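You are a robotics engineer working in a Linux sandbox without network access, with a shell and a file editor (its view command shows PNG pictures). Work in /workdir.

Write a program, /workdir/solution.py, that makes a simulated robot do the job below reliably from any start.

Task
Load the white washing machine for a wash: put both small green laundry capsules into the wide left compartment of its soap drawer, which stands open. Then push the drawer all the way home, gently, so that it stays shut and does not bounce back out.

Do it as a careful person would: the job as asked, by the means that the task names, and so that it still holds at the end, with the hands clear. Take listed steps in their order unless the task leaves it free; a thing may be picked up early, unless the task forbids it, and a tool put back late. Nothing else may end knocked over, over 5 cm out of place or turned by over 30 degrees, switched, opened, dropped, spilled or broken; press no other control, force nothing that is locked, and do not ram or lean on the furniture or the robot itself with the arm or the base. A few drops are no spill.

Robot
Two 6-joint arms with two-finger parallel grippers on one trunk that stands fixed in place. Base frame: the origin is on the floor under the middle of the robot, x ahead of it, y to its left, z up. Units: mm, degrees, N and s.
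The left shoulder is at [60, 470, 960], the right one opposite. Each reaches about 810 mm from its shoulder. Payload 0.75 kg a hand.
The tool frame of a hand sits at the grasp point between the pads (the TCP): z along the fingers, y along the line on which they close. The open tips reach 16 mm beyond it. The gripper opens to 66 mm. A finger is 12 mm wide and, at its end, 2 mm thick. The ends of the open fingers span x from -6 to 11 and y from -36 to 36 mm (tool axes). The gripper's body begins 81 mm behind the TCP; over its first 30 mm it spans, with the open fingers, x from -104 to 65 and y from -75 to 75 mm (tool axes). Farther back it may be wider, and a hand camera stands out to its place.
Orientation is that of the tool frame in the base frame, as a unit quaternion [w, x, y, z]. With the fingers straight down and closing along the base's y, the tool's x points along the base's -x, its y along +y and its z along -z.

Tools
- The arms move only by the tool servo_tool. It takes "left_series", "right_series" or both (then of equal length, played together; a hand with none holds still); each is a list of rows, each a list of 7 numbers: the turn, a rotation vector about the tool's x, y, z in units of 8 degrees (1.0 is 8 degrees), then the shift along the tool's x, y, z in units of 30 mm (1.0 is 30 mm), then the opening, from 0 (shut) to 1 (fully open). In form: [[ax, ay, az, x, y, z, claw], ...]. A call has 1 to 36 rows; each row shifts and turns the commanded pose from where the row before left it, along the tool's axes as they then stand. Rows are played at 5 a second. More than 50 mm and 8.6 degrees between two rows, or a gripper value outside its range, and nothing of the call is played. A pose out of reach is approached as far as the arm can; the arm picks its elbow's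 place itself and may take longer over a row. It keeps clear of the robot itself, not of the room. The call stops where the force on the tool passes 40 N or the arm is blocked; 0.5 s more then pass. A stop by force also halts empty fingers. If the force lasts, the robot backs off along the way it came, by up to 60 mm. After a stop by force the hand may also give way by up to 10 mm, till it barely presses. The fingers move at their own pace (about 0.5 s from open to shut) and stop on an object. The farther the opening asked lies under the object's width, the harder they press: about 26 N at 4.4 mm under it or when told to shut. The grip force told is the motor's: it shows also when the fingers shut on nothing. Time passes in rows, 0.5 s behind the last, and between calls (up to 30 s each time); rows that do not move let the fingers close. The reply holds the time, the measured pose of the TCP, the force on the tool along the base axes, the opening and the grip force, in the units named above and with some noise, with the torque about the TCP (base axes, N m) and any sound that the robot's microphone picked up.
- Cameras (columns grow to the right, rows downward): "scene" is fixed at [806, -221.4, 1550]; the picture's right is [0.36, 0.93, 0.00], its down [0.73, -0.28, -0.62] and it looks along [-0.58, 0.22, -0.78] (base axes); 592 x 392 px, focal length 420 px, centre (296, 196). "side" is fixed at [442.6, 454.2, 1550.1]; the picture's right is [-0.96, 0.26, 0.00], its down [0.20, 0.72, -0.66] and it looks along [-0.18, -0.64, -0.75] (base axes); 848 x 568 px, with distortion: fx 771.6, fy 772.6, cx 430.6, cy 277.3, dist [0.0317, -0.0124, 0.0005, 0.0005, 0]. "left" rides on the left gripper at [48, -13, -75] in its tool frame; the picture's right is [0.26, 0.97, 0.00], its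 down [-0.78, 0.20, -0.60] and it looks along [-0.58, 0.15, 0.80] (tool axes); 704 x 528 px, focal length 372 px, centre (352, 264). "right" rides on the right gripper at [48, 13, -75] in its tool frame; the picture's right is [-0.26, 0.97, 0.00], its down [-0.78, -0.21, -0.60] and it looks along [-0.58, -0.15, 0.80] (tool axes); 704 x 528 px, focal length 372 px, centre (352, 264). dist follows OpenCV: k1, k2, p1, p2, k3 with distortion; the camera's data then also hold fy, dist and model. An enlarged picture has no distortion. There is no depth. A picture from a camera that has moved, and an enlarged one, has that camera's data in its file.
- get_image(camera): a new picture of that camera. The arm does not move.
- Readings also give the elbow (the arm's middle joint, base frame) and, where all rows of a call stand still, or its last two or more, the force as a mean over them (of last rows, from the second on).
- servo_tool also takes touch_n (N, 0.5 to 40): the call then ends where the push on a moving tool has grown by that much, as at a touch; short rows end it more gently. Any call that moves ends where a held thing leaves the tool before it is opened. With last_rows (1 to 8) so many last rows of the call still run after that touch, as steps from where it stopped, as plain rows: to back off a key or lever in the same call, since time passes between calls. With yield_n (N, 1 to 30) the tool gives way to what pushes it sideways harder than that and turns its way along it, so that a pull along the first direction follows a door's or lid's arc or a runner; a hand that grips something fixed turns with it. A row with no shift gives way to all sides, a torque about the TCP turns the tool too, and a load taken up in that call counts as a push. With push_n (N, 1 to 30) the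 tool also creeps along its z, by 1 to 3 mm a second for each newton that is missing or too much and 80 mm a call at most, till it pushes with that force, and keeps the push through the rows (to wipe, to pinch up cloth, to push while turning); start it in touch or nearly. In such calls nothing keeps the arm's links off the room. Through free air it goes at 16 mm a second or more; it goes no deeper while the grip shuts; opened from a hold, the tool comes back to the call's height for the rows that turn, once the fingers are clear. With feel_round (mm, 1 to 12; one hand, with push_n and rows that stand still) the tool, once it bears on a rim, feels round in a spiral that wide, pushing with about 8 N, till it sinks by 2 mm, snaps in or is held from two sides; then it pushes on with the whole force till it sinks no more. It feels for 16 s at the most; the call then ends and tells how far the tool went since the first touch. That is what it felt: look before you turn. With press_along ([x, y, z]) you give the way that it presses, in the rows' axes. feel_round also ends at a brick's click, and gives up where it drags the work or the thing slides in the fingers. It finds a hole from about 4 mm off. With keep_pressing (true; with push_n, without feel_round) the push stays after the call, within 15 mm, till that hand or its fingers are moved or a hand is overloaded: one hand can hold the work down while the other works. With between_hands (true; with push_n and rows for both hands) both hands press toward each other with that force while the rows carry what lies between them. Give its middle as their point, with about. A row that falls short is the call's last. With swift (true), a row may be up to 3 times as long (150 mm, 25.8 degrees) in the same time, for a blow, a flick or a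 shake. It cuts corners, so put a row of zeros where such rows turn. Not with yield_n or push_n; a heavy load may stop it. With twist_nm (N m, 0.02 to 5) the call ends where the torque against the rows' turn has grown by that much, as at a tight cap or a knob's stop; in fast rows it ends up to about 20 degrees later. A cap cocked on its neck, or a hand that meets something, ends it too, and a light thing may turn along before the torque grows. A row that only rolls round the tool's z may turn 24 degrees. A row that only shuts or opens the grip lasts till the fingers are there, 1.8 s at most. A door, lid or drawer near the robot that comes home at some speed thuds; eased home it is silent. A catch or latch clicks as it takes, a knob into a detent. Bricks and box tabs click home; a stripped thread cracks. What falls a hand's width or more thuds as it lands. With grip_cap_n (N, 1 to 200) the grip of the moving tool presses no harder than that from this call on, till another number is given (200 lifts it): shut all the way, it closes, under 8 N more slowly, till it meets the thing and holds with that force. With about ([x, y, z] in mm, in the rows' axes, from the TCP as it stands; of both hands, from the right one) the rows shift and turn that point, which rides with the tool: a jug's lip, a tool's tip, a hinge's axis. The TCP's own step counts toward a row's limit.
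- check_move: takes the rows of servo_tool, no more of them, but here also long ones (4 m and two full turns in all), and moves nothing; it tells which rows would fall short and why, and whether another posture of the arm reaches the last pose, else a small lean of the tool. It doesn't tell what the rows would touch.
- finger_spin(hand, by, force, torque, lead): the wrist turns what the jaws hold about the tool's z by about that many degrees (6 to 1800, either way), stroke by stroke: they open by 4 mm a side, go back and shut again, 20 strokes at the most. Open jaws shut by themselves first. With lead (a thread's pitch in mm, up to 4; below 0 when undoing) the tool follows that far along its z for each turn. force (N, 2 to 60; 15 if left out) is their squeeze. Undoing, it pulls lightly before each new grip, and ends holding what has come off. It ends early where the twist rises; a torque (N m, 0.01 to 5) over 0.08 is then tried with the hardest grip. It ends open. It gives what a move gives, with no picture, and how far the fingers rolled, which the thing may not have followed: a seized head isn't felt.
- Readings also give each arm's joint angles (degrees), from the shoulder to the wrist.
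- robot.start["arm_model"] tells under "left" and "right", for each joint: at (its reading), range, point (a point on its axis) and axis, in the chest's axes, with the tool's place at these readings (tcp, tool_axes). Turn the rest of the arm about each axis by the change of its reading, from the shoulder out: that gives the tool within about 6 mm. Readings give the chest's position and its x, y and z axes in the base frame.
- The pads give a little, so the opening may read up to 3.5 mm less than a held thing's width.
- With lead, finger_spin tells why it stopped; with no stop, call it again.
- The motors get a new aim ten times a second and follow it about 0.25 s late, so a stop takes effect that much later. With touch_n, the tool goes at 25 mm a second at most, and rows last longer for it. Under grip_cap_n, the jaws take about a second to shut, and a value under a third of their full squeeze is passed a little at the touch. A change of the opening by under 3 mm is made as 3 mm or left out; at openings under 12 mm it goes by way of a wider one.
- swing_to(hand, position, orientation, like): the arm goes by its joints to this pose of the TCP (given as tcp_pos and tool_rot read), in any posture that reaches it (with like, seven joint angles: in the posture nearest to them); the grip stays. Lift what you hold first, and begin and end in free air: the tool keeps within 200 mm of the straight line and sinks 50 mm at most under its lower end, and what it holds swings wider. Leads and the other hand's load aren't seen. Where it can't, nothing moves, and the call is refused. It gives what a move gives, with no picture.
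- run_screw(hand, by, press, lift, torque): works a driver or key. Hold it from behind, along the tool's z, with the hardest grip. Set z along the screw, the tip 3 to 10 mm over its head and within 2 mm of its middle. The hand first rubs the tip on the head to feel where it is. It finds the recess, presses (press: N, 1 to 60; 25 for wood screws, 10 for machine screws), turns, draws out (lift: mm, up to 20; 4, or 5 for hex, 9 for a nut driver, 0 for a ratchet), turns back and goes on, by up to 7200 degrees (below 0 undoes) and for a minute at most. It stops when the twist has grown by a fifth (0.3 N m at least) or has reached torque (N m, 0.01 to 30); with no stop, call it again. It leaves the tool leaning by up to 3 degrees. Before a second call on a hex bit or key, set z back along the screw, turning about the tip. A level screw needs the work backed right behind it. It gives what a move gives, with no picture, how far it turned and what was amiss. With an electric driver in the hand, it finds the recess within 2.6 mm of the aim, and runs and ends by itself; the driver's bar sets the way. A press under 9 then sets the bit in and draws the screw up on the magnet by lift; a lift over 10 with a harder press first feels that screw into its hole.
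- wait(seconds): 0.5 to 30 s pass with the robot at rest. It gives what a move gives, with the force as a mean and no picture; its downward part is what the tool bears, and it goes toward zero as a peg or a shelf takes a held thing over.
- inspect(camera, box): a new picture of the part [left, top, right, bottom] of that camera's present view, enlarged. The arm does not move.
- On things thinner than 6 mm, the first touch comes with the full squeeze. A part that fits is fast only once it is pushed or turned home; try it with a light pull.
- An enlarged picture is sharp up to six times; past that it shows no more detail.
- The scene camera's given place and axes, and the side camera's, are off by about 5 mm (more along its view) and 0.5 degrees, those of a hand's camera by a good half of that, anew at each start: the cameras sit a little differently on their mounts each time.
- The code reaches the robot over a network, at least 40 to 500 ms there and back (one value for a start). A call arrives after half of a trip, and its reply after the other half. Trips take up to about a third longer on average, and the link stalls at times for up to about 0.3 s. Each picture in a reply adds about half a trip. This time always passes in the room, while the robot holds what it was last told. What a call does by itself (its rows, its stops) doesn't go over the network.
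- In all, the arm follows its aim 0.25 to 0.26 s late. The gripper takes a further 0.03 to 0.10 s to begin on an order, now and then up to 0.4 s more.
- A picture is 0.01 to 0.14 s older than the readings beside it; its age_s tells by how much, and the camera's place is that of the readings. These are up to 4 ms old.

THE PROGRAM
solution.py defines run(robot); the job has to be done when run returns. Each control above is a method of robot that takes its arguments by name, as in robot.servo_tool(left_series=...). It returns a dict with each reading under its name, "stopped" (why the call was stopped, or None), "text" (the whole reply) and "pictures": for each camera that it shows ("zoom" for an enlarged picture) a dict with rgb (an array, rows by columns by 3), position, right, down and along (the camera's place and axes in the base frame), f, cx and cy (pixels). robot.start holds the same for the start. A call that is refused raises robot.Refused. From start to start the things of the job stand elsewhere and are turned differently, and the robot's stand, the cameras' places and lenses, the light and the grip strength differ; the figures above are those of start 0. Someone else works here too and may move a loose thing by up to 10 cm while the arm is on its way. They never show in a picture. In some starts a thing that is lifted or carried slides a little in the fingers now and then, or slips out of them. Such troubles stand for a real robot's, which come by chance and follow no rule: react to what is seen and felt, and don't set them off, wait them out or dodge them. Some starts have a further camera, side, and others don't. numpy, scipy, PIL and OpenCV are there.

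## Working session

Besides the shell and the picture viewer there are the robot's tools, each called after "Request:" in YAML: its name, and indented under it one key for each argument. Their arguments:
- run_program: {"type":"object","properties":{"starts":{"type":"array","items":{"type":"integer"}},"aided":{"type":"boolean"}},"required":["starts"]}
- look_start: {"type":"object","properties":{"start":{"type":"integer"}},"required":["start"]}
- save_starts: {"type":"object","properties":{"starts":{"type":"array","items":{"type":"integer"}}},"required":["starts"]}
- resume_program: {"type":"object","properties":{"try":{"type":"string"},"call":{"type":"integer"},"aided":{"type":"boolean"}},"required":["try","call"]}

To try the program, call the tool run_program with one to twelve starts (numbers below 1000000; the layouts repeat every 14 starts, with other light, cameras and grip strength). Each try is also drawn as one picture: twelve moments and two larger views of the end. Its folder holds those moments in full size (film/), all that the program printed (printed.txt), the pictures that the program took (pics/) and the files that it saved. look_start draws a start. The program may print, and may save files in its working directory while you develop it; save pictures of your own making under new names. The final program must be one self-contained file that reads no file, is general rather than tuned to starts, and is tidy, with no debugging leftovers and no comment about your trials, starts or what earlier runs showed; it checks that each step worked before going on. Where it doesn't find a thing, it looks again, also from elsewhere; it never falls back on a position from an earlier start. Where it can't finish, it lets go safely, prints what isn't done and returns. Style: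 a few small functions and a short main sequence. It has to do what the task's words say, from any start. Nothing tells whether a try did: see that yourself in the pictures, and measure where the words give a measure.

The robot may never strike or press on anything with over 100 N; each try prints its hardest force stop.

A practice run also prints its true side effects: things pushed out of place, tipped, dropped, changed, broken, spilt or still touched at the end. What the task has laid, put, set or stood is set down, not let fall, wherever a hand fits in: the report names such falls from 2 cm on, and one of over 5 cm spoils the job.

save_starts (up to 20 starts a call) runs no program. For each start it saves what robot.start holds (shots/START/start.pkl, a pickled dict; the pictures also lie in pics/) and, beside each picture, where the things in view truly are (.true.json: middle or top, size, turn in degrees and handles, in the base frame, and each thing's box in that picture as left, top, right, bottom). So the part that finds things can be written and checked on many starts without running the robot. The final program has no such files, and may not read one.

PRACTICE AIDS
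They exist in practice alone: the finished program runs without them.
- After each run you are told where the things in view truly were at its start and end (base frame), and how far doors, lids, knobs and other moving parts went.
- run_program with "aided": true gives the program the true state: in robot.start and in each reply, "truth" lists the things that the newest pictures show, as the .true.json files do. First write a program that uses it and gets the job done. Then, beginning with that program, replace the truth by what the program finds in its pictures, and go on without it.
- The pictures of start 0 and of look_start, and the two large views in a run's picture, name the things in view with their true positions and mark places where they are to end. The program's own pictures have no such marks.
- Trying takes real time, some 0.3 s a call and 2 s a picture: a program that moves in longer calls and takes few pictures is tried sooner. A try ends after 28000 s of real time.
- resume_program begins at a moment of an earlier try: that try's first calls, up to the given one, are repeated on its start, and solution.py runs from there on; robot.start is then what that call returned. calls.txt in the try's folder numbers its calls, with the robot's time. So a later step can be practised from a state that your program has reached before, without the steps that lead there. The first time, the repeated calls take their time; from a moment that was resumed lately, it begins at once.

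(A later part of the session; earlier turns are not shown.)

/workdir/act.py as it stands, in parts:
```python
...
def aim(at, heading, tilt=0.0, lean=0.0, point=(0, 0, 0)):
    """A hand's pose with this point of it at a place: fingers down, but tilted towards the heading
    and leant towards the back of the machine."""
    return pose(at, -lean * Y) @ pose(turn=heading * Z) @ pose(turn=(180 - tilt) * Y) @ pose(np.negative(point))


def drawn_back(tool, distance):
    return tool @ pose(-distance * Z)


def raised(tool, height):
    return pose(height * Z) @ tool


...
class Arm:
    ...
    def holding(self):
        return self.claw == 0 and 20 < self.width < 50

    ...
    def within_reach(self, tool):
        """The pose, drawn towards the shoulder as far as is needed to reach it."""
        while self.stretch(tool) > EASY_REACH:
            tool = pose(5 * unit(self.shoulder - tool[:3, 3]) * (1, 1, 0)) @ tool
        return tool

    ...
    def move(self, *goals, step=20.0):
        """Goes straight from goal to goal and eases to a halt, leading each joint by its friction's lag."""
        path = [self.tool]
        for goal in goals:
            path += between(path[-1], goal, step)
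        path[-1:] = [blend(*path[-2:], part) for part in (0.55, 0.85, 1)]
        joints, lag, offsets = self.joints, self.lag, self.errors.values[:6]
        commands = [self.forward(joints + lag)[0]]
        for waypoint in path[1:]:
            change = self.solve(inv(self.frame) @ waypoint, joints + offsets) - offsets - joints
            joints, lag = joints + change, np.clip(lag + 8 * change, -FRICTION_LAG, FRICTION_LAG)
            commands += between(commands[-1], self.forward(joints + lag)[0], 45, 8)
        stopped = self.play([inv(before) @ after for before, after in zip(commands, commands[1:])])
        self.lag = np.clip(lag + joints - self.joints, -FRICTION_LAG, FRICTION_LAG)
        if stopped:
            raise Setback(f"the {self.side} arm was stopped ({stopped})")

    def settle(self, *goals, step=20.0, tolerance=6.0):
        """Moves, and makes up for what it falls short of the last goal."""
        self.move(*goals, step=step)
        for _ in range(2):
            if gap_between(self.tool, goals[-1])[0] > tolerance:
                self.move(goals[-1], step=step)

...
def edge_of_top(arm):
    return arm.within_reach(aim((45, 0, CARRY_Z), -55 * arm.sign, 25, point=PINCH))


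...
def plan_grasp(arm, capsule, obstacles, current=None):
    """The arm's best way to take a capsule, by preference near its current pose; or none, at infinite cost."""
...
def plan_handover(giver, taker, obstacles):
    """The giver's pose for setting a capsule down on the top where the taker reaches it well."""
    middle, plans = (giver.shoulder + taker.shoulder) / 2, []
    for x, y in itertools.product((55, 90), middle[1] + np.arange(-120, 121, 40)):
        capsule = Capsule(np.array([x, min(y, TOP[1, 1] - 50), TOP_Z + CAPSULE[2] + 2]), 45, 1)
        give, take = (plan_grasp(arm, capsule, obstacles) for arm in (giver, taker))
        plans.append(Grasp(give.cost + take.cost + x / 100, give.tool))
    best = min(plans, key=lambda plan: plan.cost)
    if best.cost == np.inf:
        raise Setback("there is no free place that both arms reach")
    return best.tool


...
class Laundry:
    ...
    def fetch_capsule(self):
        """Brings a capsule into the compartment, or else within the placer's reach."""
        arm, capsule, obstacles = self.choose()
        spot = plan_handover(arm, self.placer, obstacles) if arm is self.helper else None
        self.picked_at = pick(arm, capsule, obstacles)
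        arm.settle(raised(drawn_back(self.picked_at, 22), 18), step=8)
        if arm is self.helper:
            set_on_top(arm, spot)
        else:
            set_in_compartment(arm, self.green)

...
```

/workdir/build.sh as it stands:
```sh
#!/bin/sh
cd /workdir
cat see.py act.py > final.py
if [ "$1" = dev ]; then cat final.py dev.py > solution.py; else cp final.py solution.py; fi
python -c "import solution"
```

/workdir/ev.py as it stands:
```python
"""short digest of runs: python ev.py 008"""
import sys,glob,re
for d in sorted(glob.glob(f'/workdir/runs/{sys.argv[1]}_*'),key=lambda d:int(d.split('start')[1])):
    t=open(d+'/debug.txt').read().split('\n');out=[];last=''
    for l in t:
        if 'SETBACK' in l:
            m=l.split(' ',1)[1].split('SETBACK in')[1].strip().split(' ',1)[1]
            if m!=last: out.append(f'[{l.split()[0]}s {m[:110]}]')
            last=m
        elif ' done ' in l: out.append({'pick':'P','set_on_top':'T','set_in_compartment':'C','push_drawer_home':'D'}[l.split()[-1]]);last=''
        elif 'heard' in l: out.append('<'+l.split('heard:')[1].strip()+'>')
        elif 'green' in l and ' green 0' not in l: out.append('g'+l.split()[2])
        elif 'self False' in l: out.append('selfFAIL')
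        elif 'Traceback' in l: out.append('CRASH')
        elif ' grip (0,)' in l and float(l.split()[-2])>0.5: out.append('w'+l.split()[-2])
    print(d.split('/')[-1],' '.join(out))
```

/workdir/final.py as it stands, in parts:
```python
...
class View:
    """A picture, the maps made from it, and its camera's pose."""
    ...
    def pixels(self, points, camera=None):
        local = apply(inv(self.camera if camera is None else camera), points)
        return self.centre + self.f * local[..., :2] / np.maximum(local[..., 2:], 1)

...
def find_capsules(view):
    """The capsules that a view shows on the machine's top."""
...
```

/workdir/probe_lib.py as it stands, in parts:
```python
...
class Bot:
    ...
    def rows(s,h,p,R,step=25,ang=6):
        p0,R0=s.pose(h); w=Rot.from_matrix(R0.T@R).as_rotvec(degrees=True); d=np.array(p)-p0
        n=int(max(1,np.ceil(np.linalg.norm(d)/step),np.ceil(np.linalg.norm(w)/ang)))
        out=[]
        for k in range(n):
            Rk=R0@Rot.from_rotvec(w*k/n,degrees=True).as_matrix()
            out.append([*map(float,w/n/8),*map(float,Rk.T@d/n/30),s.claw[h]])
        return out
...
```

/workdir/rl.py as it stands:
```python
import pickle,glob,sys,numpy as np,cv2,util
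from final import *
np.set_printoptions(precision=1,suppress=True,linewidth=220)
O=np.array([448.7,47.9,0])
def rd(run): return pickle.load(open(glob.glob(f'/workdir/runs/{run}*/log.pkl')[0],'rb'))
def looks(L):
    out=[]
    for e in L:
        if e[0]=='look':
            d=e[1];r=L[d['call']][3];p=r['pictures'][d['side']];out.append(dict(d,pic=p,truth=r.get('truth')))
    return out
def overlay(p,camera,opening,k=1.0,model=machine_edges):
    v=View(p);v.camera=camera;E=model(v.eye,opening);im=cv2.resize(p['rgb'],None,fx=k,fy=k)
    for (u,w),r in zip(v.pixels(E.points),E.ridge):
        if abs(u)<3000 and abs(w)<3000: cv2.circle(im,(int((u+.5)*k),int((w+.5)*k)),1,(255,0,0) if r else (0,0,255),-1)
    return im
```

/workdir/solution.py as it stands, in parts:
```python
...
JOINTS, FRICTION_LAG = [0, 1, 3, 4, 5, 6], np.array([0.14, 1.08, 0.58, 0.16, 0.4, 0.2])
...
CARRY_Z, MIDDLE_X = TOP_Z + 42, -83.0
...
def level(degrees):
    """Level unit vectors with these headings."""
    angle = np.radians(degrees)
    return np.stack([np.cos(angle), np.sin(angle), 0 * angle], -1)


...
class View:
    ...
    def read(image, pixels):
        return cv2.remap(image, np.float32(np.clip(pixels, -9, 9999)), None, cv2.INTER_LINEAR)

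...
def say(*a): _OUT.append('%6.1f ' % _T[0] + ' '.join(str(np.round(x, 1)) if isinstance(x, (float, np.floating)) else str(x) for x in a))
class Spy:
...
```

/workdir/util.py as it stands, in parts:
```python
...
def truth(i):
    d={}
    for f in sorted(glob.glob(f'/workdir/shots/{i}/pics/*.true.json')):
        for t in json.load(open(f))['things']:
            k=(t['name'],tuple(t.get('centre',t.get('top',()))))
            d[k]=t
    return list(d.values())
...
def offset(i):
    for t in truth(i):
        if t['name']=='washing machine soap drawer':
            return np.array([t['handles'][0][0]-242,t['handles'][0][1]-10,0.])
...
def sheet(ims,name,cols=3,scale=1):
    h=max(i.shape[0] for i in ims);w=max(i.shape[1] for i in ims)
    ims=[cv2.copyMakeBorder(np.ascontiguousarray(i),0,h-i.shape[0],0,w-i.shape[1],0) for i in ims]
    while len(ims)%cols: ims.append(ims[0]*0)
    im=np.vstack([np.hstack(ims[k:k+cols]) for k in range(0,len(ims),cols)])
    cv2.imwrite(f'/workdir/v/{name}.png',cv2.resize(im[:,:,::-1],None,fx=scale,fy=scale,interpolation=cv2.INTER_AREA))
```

Request:
run_program:
  starts: [470064,659205,854646,54548,96703,288042,729436,3383]

```text
start 470064: the program ran to its end; ended at 234 s after 117 calls; force stops 0; side effects: none; picture: runs/012_start470064/film.png
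truly, at the start (base frame, mm): laundry capsule middle [561.0, -9.0, 859.0], turned 90.0 degrees; washing machine soap drawer inside top [370.0, 49.0, 741.0], turned -90.0 degrees; laundry capsule middle [544.0, -203.0, 859.0], turned 101.0 degrees; washing machine soap drawer middle [347.0, 5.0, 770.0], slid to 180.0 (shut 0.0, open 200.0); tumble dryer start button middle [424.0, 195.0, 760.0], slid to -0.0 (shut 0.0, open 2.0); powder scale tare button middle [524.0, 275.0, 869.0], slid to -0.0 (shut 0.0, open 2.0); tumble dryer power button middle [424.0, 300.0, 760.0], slid to -0.0 (shut 0.0, open 2.0); washing machine program dial middle [436.0, -175.0, 776.0], turned to 0.0 degrees (shut 0.0, open 315.0); powder scale middle [610.0, 330.0, 859.0], turned -90.0 degrees; washing machine power button middle [444.0, -330.0, 760.0], slid to -0.0 (shut 0.0, open 2.0); monday lid middle [371.0, -529.0, 857.0], turned to -0.0 degrees (shut 0.0, open 100.0); open detergent bottle middle [670.0, -300.0, 935.0], turned -90.0 degrees; tumble dryer program dial middle [416.0, 455.0, 776.0], turned to 0.0 degrees (shut 0.0, open 315.0); washing machine start button middle [444.0, -435.0, 760.0], slid to -0.0 (shut 0.0, open 2.0)
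truly, at the end (base frame, mm): laundry capsule middle [519.0, 48.0, 750.0], turned 88.0 degrees; washing machine soap drawer middle [527.0, 5.0, 770.0], slid to -0.0 (shut 0.0, open 200.0); monday lid middle [371.0, -529.0, 857.0], turned to -0.0 degrees (shut 0.0, open 100.0); tuesday lid middle [371.0, -560.0, 857.0], turned to -0.0 degrees (shut 0.0, open 100.0); wednesday lid middle [371.0, -591.0, 857.0], turned to -0.0 degrees (shut 0.0, open 100.0); powder scale tare button middle [524.0, 275.0, 869.0], slid to -0.0 (shut 0.0, open 2.0); thursday lid middle [371.0, -622.0, 857.0], turned to -0.0 degrees (shut 0.0, open 100.0); tumble dryer power button middle [424.0, 300.0, 760.0], slid to -0.0 (shut 0.0, open 2.0); pill organiser middle [375.0, -622.0, 845.0], turned -90.0 degrees; washing machine start button middle [444.0, -435.0, 760.0], slid to -0.0 (shut 0.0, open 2.0); washing machine power button middle [444.0, -330.0, 760.0], slid to -0.0 (shut 0.0, open 2.0); calcium tablet middle [476.0, -580.0, 842.0], turned -90.0 degrees; friday lid middle [371.0, -653.0, 857.0], turned to -0.0 degrees (shut 0.0, open 100.0); calcium tablet middle [465.0, -609.0, 842.0], turned -90.0 degrees; pill dish middle [485.0, -600.0, 842.0], turned -90.0 degrees; vitamin tablet middle [505.0, -592.0, 842.0], turned -90.0 degrees
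truly, parts that move: washing machine soap drawer slides from 0 (shut) to 200 (open) mm: 180 at the start, 0 to 180 on the way, -0 at the end; tumble dryer start button slides from 0 (shut) to 2 (open) mm: -0 at the start, -0 to -0 on the way, -0 at the end; powder scale tare button slides from 0 (shut) to 2 (open) mm: -0 at the start, -0 to -0 on the way, -0 at the end; tumble dryer power button slides from 0 (shut) to 2 (open) mm: -0 at the start, -0 to -0 on the way, -0 at the end; washing machine program dial turns from 0 (shut) to 315 (open) degrees: 0 at the start, 0 to 0 on the way, 0 at the end; washing machine power button slides from 0 (shut) to 2 (open) mm: -0 at the start, -0 to -0 on the way, -0 at the end; monday lid turns from 0 (shut) to 100 (open) degrees: -0 at the start, -0 to -0 on the way, -0 at the end; tumble dryer program dial turns from 0 (shut) to 315 (open) degrees: 0 at the start, 0 to 0 on the way, 0 at the end
Done: both capsules are in the wide compartment and the drawer is shut.

start 659205: the program ran to its end; ended at 335 s after 156 calls; force stops 0; side effects: none; picture: runs/012_start659205/film.png
truly, at the start (base frame, mm): laundry capsule middle [618.0, -63.0, 859.0], turned -18.0 degrees; washing machine soap drawer inside top [420.0, 99.0, 741.0], turned -90.0 degrees; laundry capsule middle [570.0, -185.0, 859.0], turned 60.0 degrees; washing machine soap drawer middle [397.0, 56.0, 770.0], slid to 180.0 (shut 0.0, open 200.0); tumble dryer start button middle [474.0, 245.0, 760.0], slid to -0.0 (shut 0.0, open 2.0); powder scale tare button middle [574.0, 325.0, 869.0], slid to -0.0 (shut 0.0, open 2.0); washing machine program dial middle [486.0, -125.0, 776.0], turned to 0.0 degrees (shut 0.0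, open 315.0); tumble dryer power button middle [474.0, 350.0, 760.0], slid to -0.0 (shut 0.0, open 2.0); washing machine power button middle [494.0, -280.0, 760.0], slid to -0.0 (shut 0.0, open 2.0); monday lid middle [421.0, -479.0, 857.0], turned to -0.0 degrees (shut 0.0, open 100.0); tuesday lid middle [421.0, -510.0, 857.0], turned to -0.0 degrees (shut 0.0, open 100.0); powder scale middle [660.0, 380.0, 859.0], turned -90.0 degrees
truly, at the end (base frame, mm): laundry capsule middle [567.0, 101.0, 750.0], turned -91.0 degrees; laundry capsule middle [628.0, 99.0, 750.0], turned -3.0 degrees; washing machine soap drawer middle [577.0, 56.0, 770.0], slid to -0.0 (shut 0.0, open 200.0); monday lid middle [421.0, -479.0, 857.0], turned to -0.0 degrees (shut 0.0, open 100.0); tuesday lid middle [421.0, -510.0, 857.0], turned to -0.0 degrees (shut 0.0, open 100.0); wednesday lid middle [421.0, -541.0, 857.0], turned to -0.0 degrees (shut 0.0, open 100.0); thursday lid middle [421.0, -572.0, 857.0], turned to -0.0 degrees (shut 0.0, open 100.0); pill organiser middle [425.0, -572.0, 845.0], turned -90.0 degrees; friday lid middle [421.0, -603.0, 857.0], turned to -0.0 degrees (shut 0.0, open 100.0); powder scale tare button middle [574.0, 325.0, 869.0], slid to -0.0 (shut 0.0, open 2.0); tumble dryer program dial middle [466.0, 505.0, 776.0], turned to 0.0 degrees (shut 0.0, open 315.0); saturday lid middle [421.0, -634.0, 857.0], turned to -0.0 degrees (shut 0.0, open 100.0); calcium tablet middle [526.0, -530.0, 842.0], turned -90.0 degrees; calcium tablet middle [515.0, -559.0, 842.0], turned -90.0 degrees; washing machine start button middle [494.0, -385.0, 760.0], slid to -0.0 (shut 0.0, open 2.0); pill dish middle [535.0, -550.0, 842.0], turned -90.0 degrees
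truly, parts that move: washing machine soap drawer slides from 0 (shut) to 200 (open) mm: 180 at the start, -0 to 180 on the way, -0 at the end; tumble dryer start button slides from 0 (shut) to 2 (open) mm: -0 at the start, -0 to -0 on the way, -0 at the end; powder scale tare button slides from 0 (shut) to 2 (open) mm: -0 at the start, -0 to -0 on the way, -0 at the end; washing machine program dial turns from 0 (shut) to 315 (open) degrees: 0 at the start, 0 to 0 on the way, 0 at the end; tumble dryer power button slides from 0 (shut) to 2 (open) mm: -0 at the start, -0 to -0 on the way, -0 at the end; washing machine power button slides from 0 (shut) to 2 (open) mm: -0 at the start, -0 to -0 on the way, -0 at the end; monday lid turns from 0 (shut) to 100 (open) degrees: -0 at the start, -0 to -0 on the way, -0 at the end; tuesday lid turns from 0 (shut) to 100 (open) degrees: -0 at the start, -0 to -0 on the way, -0 at the end
Done: both capsules are in the wide compartment and the drawer is shut.

start 854646: the program ran to its end; ended at 169 s after 80 calls; force stops 0; side effects: none; picture: runs/012_start854646/film.png
truly, at the start (base frame, mm): laundry capsule middle [675.0, -134.0, 859.0], turned -11.0 degrees; washing machine soap drawer inside top [370.0, -51.0, 741.0], turned -90.0 degrees; laundry capsule middle [546.0, -303.0, 859.0], turned -86.0 degrees; washing machine soap drawer middle [347.0, -95.0, 770.0], slid to 180.0 (shut 0.0, open 200.0); powder scale tare button middle [524.0, 175.0, 869.0], slid to -0.0 (shut 0.0, open 2.0); tumble dryer start button middle [424.0, 95.0, 760.0], slid to -0.0 (shut 0.0, open 2.0); tumble dryer power button middle [424.0, 200.0, 760.0], slid to -0.0 (shut 0.0, open 2.0); washing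 machine program dial middle [436.0, -275.0, 776.0], turned to 0.0 degrees (shut 0.0, open 315.0); powder scale middle [610.0, 230.0, 859.0], turned -90.0 degrees; tumble dryer program dial middle [416.0, 355.0, 776.0], turned to 0.0 degrees (shut 0.0, open 315.0); washing machine power button middle [444.0, -430.0, 760.0], slid to -0.0 (shut 0.0, open 2.0); open detergent bottle middle [670.0, -400.0, 935.0], turned -90.0 degrees
truly, at the end (base frame, mm): laundry capsule middle [517.0, -52.0, 750.0], turned 91.0 degrees; laundry capsule middle [569.0, -51.0, 750.0], turned 0.0 degrees; washing machine soap drawer middle [527.0, -95.0, 770.0], slid to 0.0 (shut 0.0, open 200.0); tumble dryer program dial middle [416.0, 355.0, 776.0], turned to 0.0 degrees (shut 0.0, open 315.0); washing machine program dial middle [436.0, -275.0, 776.0], turned to 0.0 degrees (shut 0.0, open 315.0); monday lid middle [371.0, -629.0, 857.0], turned to -0.0 degrees (shut 0.0, open 100.0); washing machine power button middle [444.0, -430.0, 760.0], slid to -0.0 (shut 0.0, open 2.0); tuesday lid middle [371.0, -660.0, 857.0], turned to -0.0 degrees (shut 0.0, open 100.0); washing machine start button middle [444.0, -535.0, 760.0], slid to -0.0 (shut 0.0, open 2.0); powder scale tare button middle [524.0, 175.0, 869.0], slid to -0.0 (shut 0.0, open 2.0); tumble dryer power button middle [424.0, 200.0, 760.0], slid to -0.0 (shut 0.0, open 2.0); wednesday lid middle [371.0, -691.0, 857.0], turned to -0.0 degrees (shut 0.0, open 100.0); washing powder tub middle [610.0, 510.0, 905.0], turned -90.0 degrees; tumble dryer water tank middle [498.0, 538.0, 768.0], slid to 0.0 (shut 0.0, open 200.0); open detergent bottle middle [670.0, -400.0, 935.0], turned -90.0 degrees; powder scale middle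 [610.0, 230.0, 859.0], turned -90.0 degrees
truly, parts that move: washing machine soap drawer slides from 0 (shut) to 200 (open) mm: 180 at the start, 0 to 180 on the way, 0 at the end; powder scale tare button slides from 0 (shut) to 2 (open) mm: -0 at the start, -0 to -0 on the way, -0 at the end; tumble dryer start button slides from 0 (shut) to 2 (open) mm: -0 at the start, -0 to -0 on the way, -0 at the end; tumble dryer power button slides from 0 (shut) to 2 (open) mm: -0 at the start, -0 to -0 on the way, -0 at the end; washing machine program dial turns from 0 (shut) to 315 (open) degrees: 0 at the start, 0 to 0 on the way, 0 at the end; tumble dryer program dial turns from 0 (shut) to 315 (open) degrees: 0 at the start, 0 to 0 on the way, 0 at the end; washing machine power button slides from 0 (shut) to 2 (open) mm: -0 at the start, -0 to -0 on the way, -0 at the end; tumble dryer water tank slides from 0 (shut) to 200 (open) mm: 0 at the start, 0 to 0 on the way, 0 at the end
Done: both capsules are in the wide compartment and the drawer is shut.

start 54548: the program ran to its end; ended at 258 s after 123 calls; force stops 0; side effects: none; picture: runs/012_start54548/film.png
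truly, at the start (base frame, mm): laundry capsule middle [632.0, 83.0, 859.0], turned 101.0 degrees; washing machine soap drawer inside top [370.0, 99.0, 741.0], turned -90.0 degrees; laundry capsule middle [594.0, -138.0, 859.0], turned -28.0 degrees; washing machine soap drawer middle [347.0, 55.0, 770.0], slid to 180.0 (shut 0.0, open 200.0); washing machine program dial middle [436.0, -125.0, 776.0], turned to 0.0 degrees (shut 0.0, open 315.0); powder scale tare button middle [524.0, 325.0, 869.0], slid to -0.0 (shut 0.0, open 2.0); tumble dryer start button middle [424.0, 245.0, 760.0], slid to -0.0 (shut 0.0, open 2.0); tumble dryer power button middle [424.0, 350.0, 760.0], slid to -0.0 (shut 0.0, open 2.0); washing machine power button middle [444.0, -280.0, 760.0], slid to -0.0 (shut 0.0, open 2.0); powder scale middle [610.0, 380.0, 859.0], turned -90.0 degrees
truly, at the end (base frame, mm): laundry capsule middle [579.0, 110.0, 750.0], turned 2.0 degrees; laundry capsule middle [518.0, 96.0, 750.0], turned -3.0 degrees; washing machine soap drawer middle [527.0, 55.0, 770.0], slid to -0.0 (shut 0.0, open 200.0); monday lid middle [371.0, -479.0, 857.0], turned to -0.0 degrees (shut 0.0, open 100.0); tuesday lid middle [371.0, -510.0, 857.0], turned to -0.0 degrees (shut 0.0, open 100.0); wednesday lid middle [371.0, -541.0, 857.0], turned to -0.0 degrees (shut 0.0, open 100.0); thursday lid middle [371.0, -572.0, 857.0], turned to -0.0 degrees (shut 0.0, open 100.0); pill organiser middle [375.0, -572.0, 845.0], turned -90.0 degrees; powder scale tare button middle [524.0, 325.0, 869.0], slid to -0.0 (shut 0.0, open 2.0); friday lid middle [371.0, -603.0, 857.0], turned to -0.0 degrees (shut 0.0, open 100.0); calcium tablet middle [476.0, -530.0, 842.0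], turned -90.0 degrees; tumble dryer program dial middle [416.0, 505.0, 776.0], turned to 0.0 degrees (shut 0.0, open 315.0); calcium tablet middle [465.0, -559.0, 842.0], turned -90.0 degrees; saturday lid middle [371.0, -634.0, 857.0], turned to -0.0 degrees (shut 0.0, open 100.0); washing machine start button middle [444.0, -385.0, 760.0], slid to -0.0 (shut 0.0, open 2.0); pill dish middle [485.0, -550.0, 842.0], turned -90.0 degrees
truly, parts that move: washing machine soap drawer slides from 0 (shut) to 200 (open) mm: 180 at the start, -0 to 180 on the way, -0 at the end; washing machine program dial turns from 0 (shut) to 315 (open) degrees: 0 at the start, 0 to 0 on the way, 0 at the end; powder scale tare button slides from 0 (shut) to 2 (open) mm: -0 at the start, -0 to -0 on the way, -0 at the end; tumble dryer start button slides from 0 (shut) to 2 (open) mm: -0 at the start, -0 to -0 on the way, -0 at the end; tumble dryer power button slides from 0 (shut) to 2 (open) mm: -0 at the start, -0 to -0 on the way, -0 at the end; washing machine power button slides from 0 (shut) to 2 (open) mm: -0 at the start, -0 to -0 on the way, -0 at the end; tumble dryer program dial turns from 0 (shut) to 315 (open) degrees: 0 at the start, 0 to 0 on the way, 0 at the end; monday lid turns from 0 (shut) to 100 (open) degrees: -0 at the start, -0 to -0 on the way, -0 at the end
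Done: both capsules are in the wide compartment and the drawer is shut.

start 96703: the program ran to its end; ended at 257 s after 122 calls; force stops 0; side effects: none; picture: runs/012_start96703/film.png
truly, at the start (base frame, mm): laundry capsule middle [603.0, 121.0, 859.0], turned -175.0 degrees; washing machine soap drawer inside top [370.0, 149.0, 741.0], turned -90.0 degrees; laundry capsule middle [555.0, -99.0, 859.0], turned 17.0 degrees; washing machine soap drawer middle [347.0, 105.0, 770.0], slid to 180.0 (shut 0.0, open 200.0); washing machine program dial middle [436.0, -75.0, 776.0], turned to 0.0 degrees (shut 0.0, open 315.0); tumble dryer start button middle [424.0, 295.0, 760.0], slid to -0.0 (shut 0.0, open 2.0); powder scale tare button middle [524.0, 375.0, 869.0], slid to -0.0 (shut 0.0, open 2.0); washing machine power button middle [444.0, -230.0, 760.0], slid to -0.0 (shut 0.0, open 2.0); tumble dryer power button middle [424.0, 400.0, 760.0], slid to -0.0 (shut 0.0, open 2.0); monday lid middle [371.0, -429.0, 857.0], turned to -0.0 degrees (shut 0.0, open 100.0); measuring jug middle [672.0, -10.0, 922.0], turned -90.0 degrees; open detergent bottle middle [670.0, -200.0, 935.0], turned -90.0 degrees; tuesday lid middle [371.0, -460.0, 857.0], turned to -0.0 degrees (shut 0.0, open 100.0); powder scale middle [610.0, 430.0, 859.0], turned -90.0 degrees
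truly, at the end (base frame, mm): laundry capsule middle [573.0, 145.0, 750.0], turned 93.0 degrees; laundry capsule middle [517.0, 151.0, 750.0], turned 0.0 degrees; washing machine soap drawer middle [527.0, 105.0, 770.0], slid to -0.0 (shut 0.0, open 200.0); monday lid middle [371.0, -429.0, 857.0], turned to -0.0 degrees (shut 0.0, open 100.0); tuesday lid middle [371.0, -460.0, 857.0], turned to -0.0 degrees (shut 0.0, open 100.0); wednesday lid middle [371.0, -491.0, 857.0], turned to -0.0 degrees (shut 0.0, open 100.0); thursday lid middle [371.0, -522.0, 857.0], turned to -0.0 degrees (shut 0.0, open 100.0); pill organiser middle [375.0, -522.0, 845.0], turned -90.0 degrees; friday lid middle [371.0, -553.0, 857.0], turned to -0.0 degrees (shut 0.0, open 100.0); powder scale tare button middle [524.0, 375.0, 869.0], slid to -0.0 (shut 0.0, open 2.0); saturday lid middle [371.0, -584.0, 857.0], turned to -0.0 degrees (shut 0.0, open 100.0); pill dish middle [485.0, -500.0, 842.0], turned -90.0 degrees; sunday lid middle [371.0, -615.0, 857.0], turned to -0.0 degrees (shut 0.0, open 100.0); washing machine start button middle [444.0, -335.0, 760.0], slid to -0.0 (shut 0.0, open 2.0); tumble dryer program dial middle [416.0, 555.0, 776.0], turned to 0.0 degrees (shut 0.0, open 315.0); washing machine power button middle [444.0, -230.0, 760.0], slid to -0.0 (shut 0.0, open 2.0)
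truly, parts that move: washing machine soap drawer slides from 0 (shut) to 200 (open) mm: 180 at the start, -0 to 180 on the way, -0 at the end; washing machine program dial turns from 0 (shut) to 315 (open) degrees: 0 at the start, 0 to 0 on the way, 0 at the end; tumble dryer start button slides from 0 (shut) to 2 (open) mm: -0 at the start, -0 to -0 on the way, -0 at the end; powder scale tare button slides from 0 (shut) to 2 (open) mm: -0 at the start, -0 to -0 on the way, -0 at the end; washing machine power button slides from 0 (shut) to 2 (open) mm: -0 at the start, -0 to -0 on the way, -0 at the end; tumble dryer power button slides from 0 (shut) to 2 (open) mm: -0 at the start, -0 to -0 on the way, -0 at the end; monday lid turns from 0 (shut) to 100 (open) degrees: -0 at the start, -0 to -0 on the way, -0 at the end; tuesday lid turns from 0 (shut) to 100 (open) degrees: -0 at the start, -0 to -0 on the way, -0 at the end
Done: both capsules are in the wide compartment and the drawer is shut.

start 288042: the program ran to its end; ended at 233 s after 120 calls; force stops 0; side effects: none; picture: runs/012_start288042/film.png
truly, at the start (base frame, mm): laundry capsule middle [615.0, 102.0, 859.0], turned 132.0 degrees; washing machine soap drawer inside top [370.0, 99.0, 741.0], turned -90.0 degrees; laundry capsule middle [559.0, -95.0, 859.0], turned 1.0 degrees; washing machine soap drawer middle [347.0, 55.0, 770.0], slid to 180.0 (shut 0.0, open 200.0); powder scale tare button middle [524.0, 325.0, 869.0], slid to -0.0 (shut 0.0, open 2.0); tumble dryer start button middle [424.0, 245.0, 760.0], slid to -0.0 (shut 0.0, open 2.0); washing machine program dial middle [436.0, -125.0, 776.0], turned to 0.0 degrees (shut 0.0, open 315.0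); tumble dryer power button middle [424.0, 350.0, 760.0], slid to -0.0 (shut 0.0, open 2.0); powder scale middle [610.0, 380.0, 859.0], turned -90.0 degrees; measuring jug middle [674.0, -60.0, 922.0], turned -90.0 degrees; tumble dryer program dial middle [416.0, 505.0, 776.0], turned to 0.0 degrees (shut 0.0, open 315.0)
truly, at the end (base frame, mm): laundry capsule middle [517.0, 103.0, 750.0], turned -6.0 degrees; washing machine soap drawer middle [527.0, 55.0, 770.0], slid to -0.0 (shut 0.0, open 200.0); monday lid middle [371.0, -479.0, 857.0], turned to -0.0 degrees (shut 0.0, open 100.0); tuesday lid middle [371.0, -510.0, 857.0], turned to -0.0 degrees (shut 0.0, open 100.0); wednesday lid middle [371.0, -541.0, 857.0], turned to -0.0 degrees (shut 0.0, open 100.0); thursday lid middle [371.0, -572.0, 857.0], turned to -0.0 degrees (shut 0.0, open 100.0); pill organiser middle [375.0, -572.0, 845.0], turned -90.0 degrees; powder scale tare button middle [524.0, 325.0, 869.0], slid to -0.0 (shut 0.0, open 2.0); friday lid middle [371.0, -603.0, 857.0], turned to -0.0 degrees (shut 0.0, open 100.0); tumble dryer program dial middle [416.0, 505.0, 776.0], turned to 0.0 degrees (shut 0.0, open 315.0); calcium tablet middle [465.0, -559.0, 842.0], turned -90.0 degrees; saturday lid middle [371.0, -634.0, 857.0], turned to -0.0 degrees (shut 0.0, open 100.0); washing machine start button middle [444.0, -385.0, 760.0], slid to -0.0 (shut 0.0, open 2.0); pill dish middle [485.0, -550.0, 842.0], turned -90.0 degrees; washing machine power button middle [444.0, -280.0, 760.0], slid to -0.0 (shut 0.0, open 2.0); sunday lid middle [371.0, -665.0, 857.0], turned to -0.0 degrees (shut 0.0, open 100.0)
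truly, parts that move: washing machine soap drawer slides from 0 (shut) to 200 (open) mm: 180 at the start, -0 to 180 on the way, -0 at the end; powder scale tare button slides from 0 (shut) to 2 (open) mm: -0 at the start, -0 to -0 on the way, -0 at the end; tumble dryer start button slides from 0 (shut) to 2 (open) mm: -0 at the start, -0 to -0 on the way, -0 at the end; washing machine program dial turns from 0 (shut) to 315 (open) degrees: 0 at the start, 0 to 0 on the way, 0 at the end; tumble dryer power button slides from 0 (shut) to 2 (open) mm: -0 at the start, -0 to -0 on the way, -0 at the end; tumble dryer program dial turns from 0 (shut) to 315 (open) degrees: 0 at the start, 0 to 0 on the way, 0 at the end; monday lid turns from 0 (shut) to 100 (open) degrees: -0 at the start, -0 to -0 on the way, -0 at the end; tuesday lid turns from 0 (shut) to 100 (open) degrees: -0 at the start, -0 to -0 on the way, -0 at the end
Done: both capsules are in the wide compartment and the drawer is shut.

start 729436: the program ran to its end; ended at 165 s after 83 calls; force stops 0; side effects: none; picture: runs/012_start729436/film.png
truly, at the start (base frame, mm): laundry capsule middle [582.0, 126.0, 859.0], turned 81.0 degrees; washing machine soap drawer inside top [370.0, 99.0, 741.0], turned -90.0 degrees; laundry capsule middle [493.0, -13.0, 859.0], turned 150.0 degrees; washing machine soap drawer middle [347.0, 55.0, 770.0], slid to 180.0 (shut 0.0, open 200.0); powder scale tare button middle [524.0, 325.0, 869.0], slid to -0.0 (shut 0.0, open 2.0); tumble dryer start button middle [424.0, 245.0, 760.0], slid to -0.0 (shut 0.0, open 2.0); tumble dryer power button middle [424.0, 350.0, 760.0], slid to -0.0 (shut 0.0, open 2.0); powder scale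 middle [610.0, 380.0, 859.0], turned -90.0 degrees; washing machine program dial middle [436.0, -125.0, 776.0], turned to 0.0 degrees (shut 0.0, open 315.0); tumble dryer program dial middle [416.0, 505.0, 776.0], turned to 0.0 degrees (shut 0.0, open 315.0); measuring jug middle [695.0, -60.0, 922.0], turned -90.0 degrees
truly, at the end (base frame, mm): laundry capsule middle [569.0, 88.0, 750.0], turned 2.0 degrees; laundry capsule middle [515.0, 100.0, 750.0], turned 84.0 degrees; washing machine soap drawer middle [527.0, 55.0, 770.0], slid to -0.0 (shut 0.0, open 200.0); monday lid middle [371.0, -479.0, 857.0], turned to -0.0 degrees (shut 0.0, open 100.0); tuesday lid middle [371.0, -510.0, 857.0], turned to -0.0 degrees (shut 0.0, open 100.0); wednesday lid middle [371.0, -541.0, 857.0], turned to -0.0 degrees (shut 0.0, open 100.0); thursday lid middle [371.0, -572.0, 857.0], turned to -0.0 degrees (shut 0.0, open 100.0); pill organiser middle [375.0, -572.0, 845.0], turned -90.0 degrees; powder scale tare button middle [524.0, 325.0, 869.0], slid to -0.0 (shut 0.0, open 2.0); friday lid middle [371.0, -603.0, 857.0], turned to -0.0 degrees (shut 0.0, open 100.0); calcium tablet middle [476.0, -530.0, 842.0], turned -90.0 degrees; calcium tablet middle [465.0, -559.0, 842.0], turned -90.0 degrees; washing machine start button middle [444.0, -385.0, 760.0], slid to -0.0 (shut 0.0, open 2.0); saturday lid middle [371.0, -634.0, 857.0], turned to -0.0 degrees (shut 0.0, open 100.0); pill dish middle [485.0, -550.0, 842.0], turned -90.0 degrees; vitamin tablet middle [505.0, -542.0, 842.0], turned -90.0 degrees
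truly, parts that move: washing machine soap drawer slides from 0 (shut) to 200 (open) mm: 180 at the start, -0 to 180 on the way, -0 at the end; powder scale tare button slides from 0 (shut) to 2 (open) mm: -0 at the start, -0 to -0 on the way, -0 at the end; tumble dryer start button slides from 0 (shut) to 2 (open) mm: -0 at the start, -0 to -0 on the way, -0 at the end; tumble dryer power button slides from 0 (shut) to 2 (open) mm: -0 at the start, -0 to -0 on the way, -0 at the end; washing machine program dial turns from 0 (shut) to 315 (open) degrees: 0 at the start, 0 to 0 on the way, 0 at the end; tumble dryer program dial turns from 0 (shut) to 315 (open) degrees: 0 at the start, 0 to 0 on the way, 0 at the end; monday lid turns from 0 (shut) to 100 (open) degrees: -0 at the start, -0 to -0 on the way, -0 at the end; tuesday lid turns from 0 (shut) to 100 (open) degrees: -0 at the start, -0 to -0 on the way, -0 at the end
Done: both capsules are in the wide compartment and the drawer is shut.

start 3383: the program ran to its end; ended at 179 s after 86 calls; force stops 0; side effects: none; picture: runs/012_start3383/film.png
truly, at the start (base frame, mm): laundry capsule middle [704.0, 248.0, 859.0], turned 133.0 degrees; washing machine soap drawer inside top [370.0, 249.0, 741.0], turned -90.0 degrees; laundry capsule middle [664.0, 68.0, 859.0], turned -110.0 degrees; washing machine soap drawer middle [347.0, 205.0, 770.0], slid to 180.0 (shut 0.0, open 200.0); powder scale tare button middle [524.0, 475.0, 869.0], slid to -0.0 (shut 0.0, open 2.0); washing machine program dial middle [436.0, 25.0, 776.0], turned to 0.0 degrees (shut 0.0, open 315.0); tumble dryer start button middle [424.0, 395.0, 760.0], slid to -0.0 (shut 0.0, open 2.0);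 tumble dryer power button middle [424.0, 500.0, 760.0], slid to -0.0 (shut 0.0, open 2.0); washing machine power button middle [444.0, -130.0, 760.0], slid to -0.0 (shut 0.0, open 2.0); powder scale middle [610.0, 530.0, 859.0], turned -90.0 degrees; monday lid middle [371.0, -329.0, 857.0], turned to -0.0 degrees (shut 0.0, open 100.0); tumble dryer program dial middle [416.0, 655.0, 776.0], turned to 0.0 degrees (shut 0.0, open 315.0); open detergent bottle middle [670.0, -100.0, 935.0], turned -90.0 degrees; tuesday lid middle [371.0, -360.0, 857.0], turned to -0.0 degrees (shut 0.0, open 100.0); wednesday lid middle [371.0, -391.0, 857.0], turned to -0.0 degrees (shut 0.0, open 100.0)
truly, at the end (base frame, mm): laundry capsule middle [569.0, 251.0, 750.0], turned 93.0 degrees; laundry capsule middle [516.0, 256.0, 750.0], turned 177.0 degrees; washing machine soap drawer middle [527.0, 205.0, 770.0], slid to -0.0 (shut 0.0, open 200.0); wednesday lid middle [371.0, -391.0, 857.0], turned to -0.0 degrees (shut 0.0, open 100.0); tuesday lid middle [371.0, -360.0, 857.0], turned to -0.0 degrees (shut 0.0, open 100.0); thursday lid middle [371.0, -422.0, 857.0], turned to -0.0 degrees (shut 0.0, open 100.0); monday lid middle [371.0, -329.0, 857.0], turned to -0.0 degrees (shut 0.0, open 100.0); friday lid middle [371.0, -453.0, 857.0], turned to -0.0 degrees (shut 0.0, open 100.0); pill organiser middle [375.0, -422.0, 845.0], turned -90.0 degrees; saturday lid middle [371.0, -484.0, 857.0], turned to -0.0 degrees (shut 0.0, open 100.0); sunday lid middle [371.0, -515.0, 857.0], turned to -0.0 degrees (shut 0.0, open 100.0); calcium tablet middle [465.0, -409.0, 842.0], turned -90.0 degrees; calcium tablet middle [476.0, -380.0, 842.0], turned -90.0 degrees; pill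 dish middle [485.0, -400.0, 842.0], turned -90.0 degrees; vitamin tablet middle [493.0, -420.0, 842.0], turned -90.0 degrees; vitamin tablet middle [505.0, -392.0, 842.0], turned -90.0 degrees
truly, parts that move: washing machine soap drawer slides from 0 (shut) to 200 (open) mm: 180 at the start, -0 to 180 on the way, -0 at the end; powder scale tare button slides from 0 (shut) to 2 (open) mm: -0 at the start, -0 to -0 on the way, -0 at the end; washing machine program dial turns from 0 (shut) to 315 (open) degrees: 0 at the start, 0 to 0 on the way, 0 at the end; tumble dryer start button slides from 0 (shut) to 2 (open) mm: -0 at the start, -0 to -0 on the way, -0 at the end; tumble dryer power button slides from 0 (shut) to 2 (open) mm: -0 at the start, -0 to -0 on the way, -0 at the end; washing machine power button slides from 0 (shut) to 2 (open) mm: -0 at the start, -0 to -0 on the way, -0 at the end; monday lid turns from 0 (shut) to 100 (open) degrees: -0 at the start, -0 to -0 on the way, -0 at the end; tumble dryer program dial turns from 0 (shut) to 315 (open) degrees: 0 at the start, 0 to 0 on the way, 0 at the end
Done: both capsules are in the wide compartment and the drawer is shut.
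```

```bash
cd /workdir && python ev.py 012; grep -h drawer_opening runs/012*/debug.txt | awk '{printf $3" "}'
```

```text
012_start3383 w32.6 P C g1204 w35.5 P C g2428 w0.7 <click> D
012_start54548 w36.0 P C g1088 selfFAIL w33.6 P T g1128 w34.3 P C g2120 <click> D
012_start96703 w31.3 P C g1224 selfFAIL w31.1 P T g1228 w34.6 P C g2520 <click> D
012_start288042 w32.2 P C g1208 selfFAIL w29.8 P T g1200 w35.5 P C g2468 <click> D
012_start470064 w38.2 P C g1188 selfFAIL w33.6 P T g1172 w32.2 P C g2316 <click> D
012_start659205 selfFAIL w32.6 P T w34.8 P C g1252 selfFAIL w37.0 P T g1236 w32.2 P C g2516 <click> D
012_start729436 w33.9 P C g1200 w31.1 P C g2420 <click> D
012_start854646 selfFAIL w35.5 P C g980 selfFAIL w34.4 P C g1896 <click> D
4.0 4.0 4.0 4.0 2.0 4.0 4.0 4.0 
```

```bash
cd /workdir && cat > chk.py <<'E'
"""last look into the drawer + shut look of each run, and where capsules were picked against the layout's truth"""
from rl import *
ims=[]
for d in sorted(glob.glob(f'runs/{sys.argv[1]}_*')):
    i=int(d.split('start')[1]);s,L=rd(d[5:]);K=looks(L);o=O+util.offset(i%14)
    true=[(np.array(t['centre'])-o) for t in util.truth(i%14) if t['name']=='laundry capsule'];line=f'{i} {"side" if "side" in s["pictures"] else "    "}'
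    for k in K:
        if 'fitted' not in k and k['tool'][2,3]<915:
            v=View(k['pic']);v.camera=k['camera'];C=find_capsules(v)
            if C:
                c=min(C,key=lambda c:norm(c.centre-k['tool'][:3,3]));e=min((c.centre-t for t in true),key=norm);line+=f' {k["side"][0]}{e if norm(e)<15 else c.centre.round()}'
    print(line)
    for k,P in((K[-2],(-80,0,780)),(K[-1],(0,-40,780))):
        v=View(k['pic']);v.camera=k['camera'];u,w=v.pixels(np.array(P,float));im=cv2.getRectSubPix(k['pic']['rgb'],(340,240),(u,w));cv2.putText(im,str(i),(4,18),0,.6,(255,0,0),2);ims.append(im)
util.sheet(ims,'a',4,.8)
E
python chk.py 012
```

```text
288042 side l[-0.8 -1.5 -3. ] r[-0.7 -2.5 -1.9] l[ 55. -97. 858.]
3383 side l[-2.  -5.9 -3.2] l[-1.4 -3.4 -4.7]
470064 side l[-3.1 -4.1  0. ] r[ 0.4  0.3 -3. ] l[ 50. -54. 858.]
54548 side l[ 1.4 -2.4 -4.1] r[ 1.4 -0.8 -2.1] l[  55. -104.  856.]
659205 side r[-0.3 -0.6 -2.7] l[ 48. -63. 857.] r[ 0.2  0.1 -3.4] l[  50. -103.  857.]
729436 side l[ 0.2 -3.  -0. ] l[-3.1 -1.1 -1.5]
854646 side r[-0.1 -3.1 -0.4] r[ 1.9 -2.3 -0.8]
96703 side l[-3.1 -4.3 -1.9] r[ 1.  -2.1 -0.2] l[  46. -146.  856.]
```

View /workdir/v/a.png

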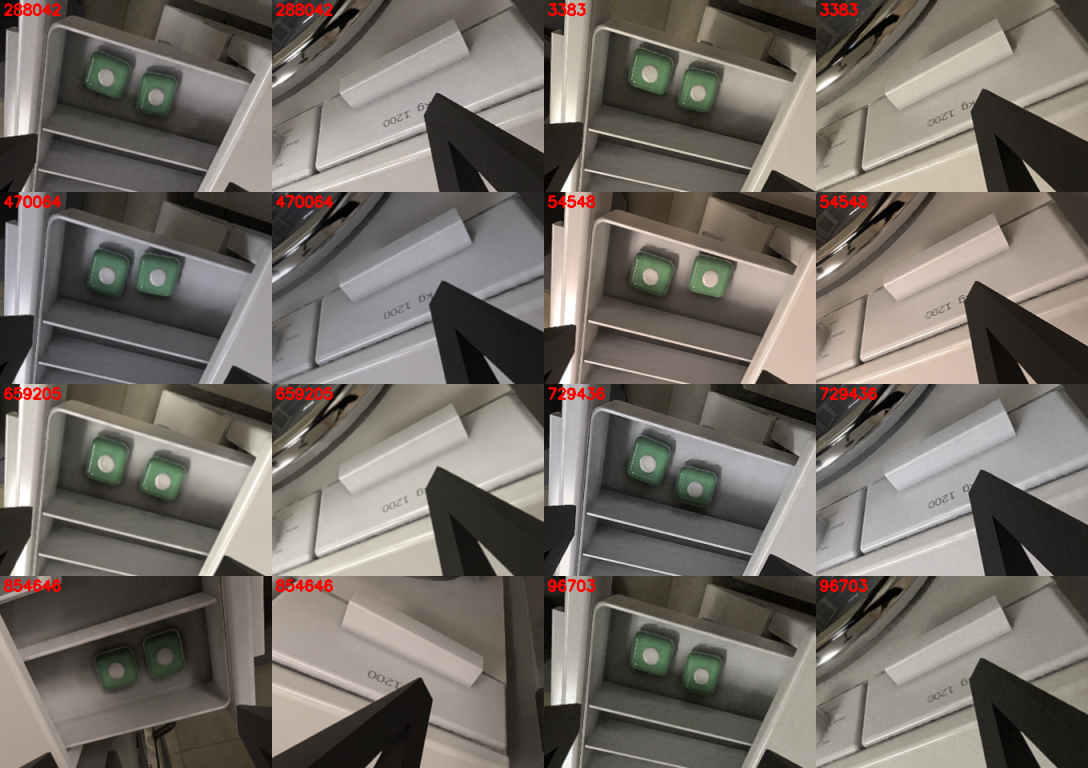

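```bash
cd /workdir && python - <<'E'
def sub(path, pairs):
    s=open(path).read()
    for a,b in pairs:
        assert s.count(a)==1,(a,s.count(a))
        s=s.replace(a,b)
    open(path,'w').write(s)
sub('act.py',[
('self.claw == 0 and 20 < self.width < 50','self.claw == 0 and self.width > 8'),
('''        self.lag = np.clip(lag + joints - self.joints, -FRICTION_LAG, FRICTION_LAG)
''','''        self.lag = np.zeros(6) if stopped else np.clip(lag + joints - self.joints, -FRICTION_LAG, FRICTION_LAG)
'''),
('arm.settle(raised(drawn_back(self.picked_at, 22), 18), step=8)','arm.settle(arm.within_reach(raised(self.picked_at, 34)), step=8)'),
('aim((45, 0, CARRY_Z)','aim((55, 0, CARRY_Z)'),
('itertools.product((55, 90), middle','itertools.product((65, 95), middle'),
])
open('faults.py','w').write('''

# ---- development fault injection
_rng = np.random.default_rng(); _F = dict(FAULTS)
_spy_init, _spy_get = Spy.__init__, Spy.__getattr__
def _init(s, robot):
    _spy_init(s, robot); s.held = 0
    s.start = dict(robot.start, pictures={k: p for k, p in robot.start['pictures'].items() if k != 'side'})
    s.slips = sorted(_rng.choice(np.arange(2, 45), _F.get('slips', 0), replace=False) + 50 * np.arange(_F.get('slips', 0))); say('slips at held rows', s.slips)
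def _get(s, name):
    f = _spy_get(s, name)
    if name != 'servo_tool': return f
    def call(**kw):
        key = [k for k in kw if k.endswith('series')][0]; rows = kw[key]; w = getattr(s, 'last', s.start)[key.split('_')[0] + '_grip_width']
        if rows[0][6] == 0 and w > 10 and 'grip_cap_n' not in kw:
            if s.slips and s.held + len(rows) > s.slips[0]:
                k = max(1, s.slips.pop(0) - s.held); s.held += k; z = [0.] * 6
                f(**{key: rows[:k] + [z + [min(1, (w + 12) / 66)]] * 3}); r = f(**{key: [z + [0.]] * 6})
                say('SETBACK in injected slip at', r[key.split('_')[0] + '_tcp_pos']); return dict(r, stopped='injected slip')
            s.held += len(rows)
        return f(**kw)
    return call
Spy.__init__, Spy.__getattr__ = _init, _get
_pick = pick
def pick(arm, capsule, obstacles):
    if _F.get('moved', 0) > 0:
        _F['moved'] -= 1; d = _rng.uniform(15, 70) * level(_rng.uniform(90, 270)); c = capsule._replace(centre=np.maximum(capsule.centre + d, (30, -999, 0)))
        if plan_grasp(arm, c, obstacles).tool is not None: capsule = c; say('SETBACK in injected move', d)
    return _pick(arm, capsule, obstacles)
if _F.get('blind'):
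    _fm = find_machine
    def find_machine(views, doubt): return None if doubt < 1 else _fm(views, doubt)
''')
E
cat > fault.sh <<'E'
#!/bin/sh
cd /workdir; ./build.sh dev; sed "s/FAULTS/$1/" faults.py >> solution.py; python -c "import solution"
E
chmod +x fault.sh; ./fault.sh "slips=2, moved=1, blind=1"
```

```text
(no output)
```

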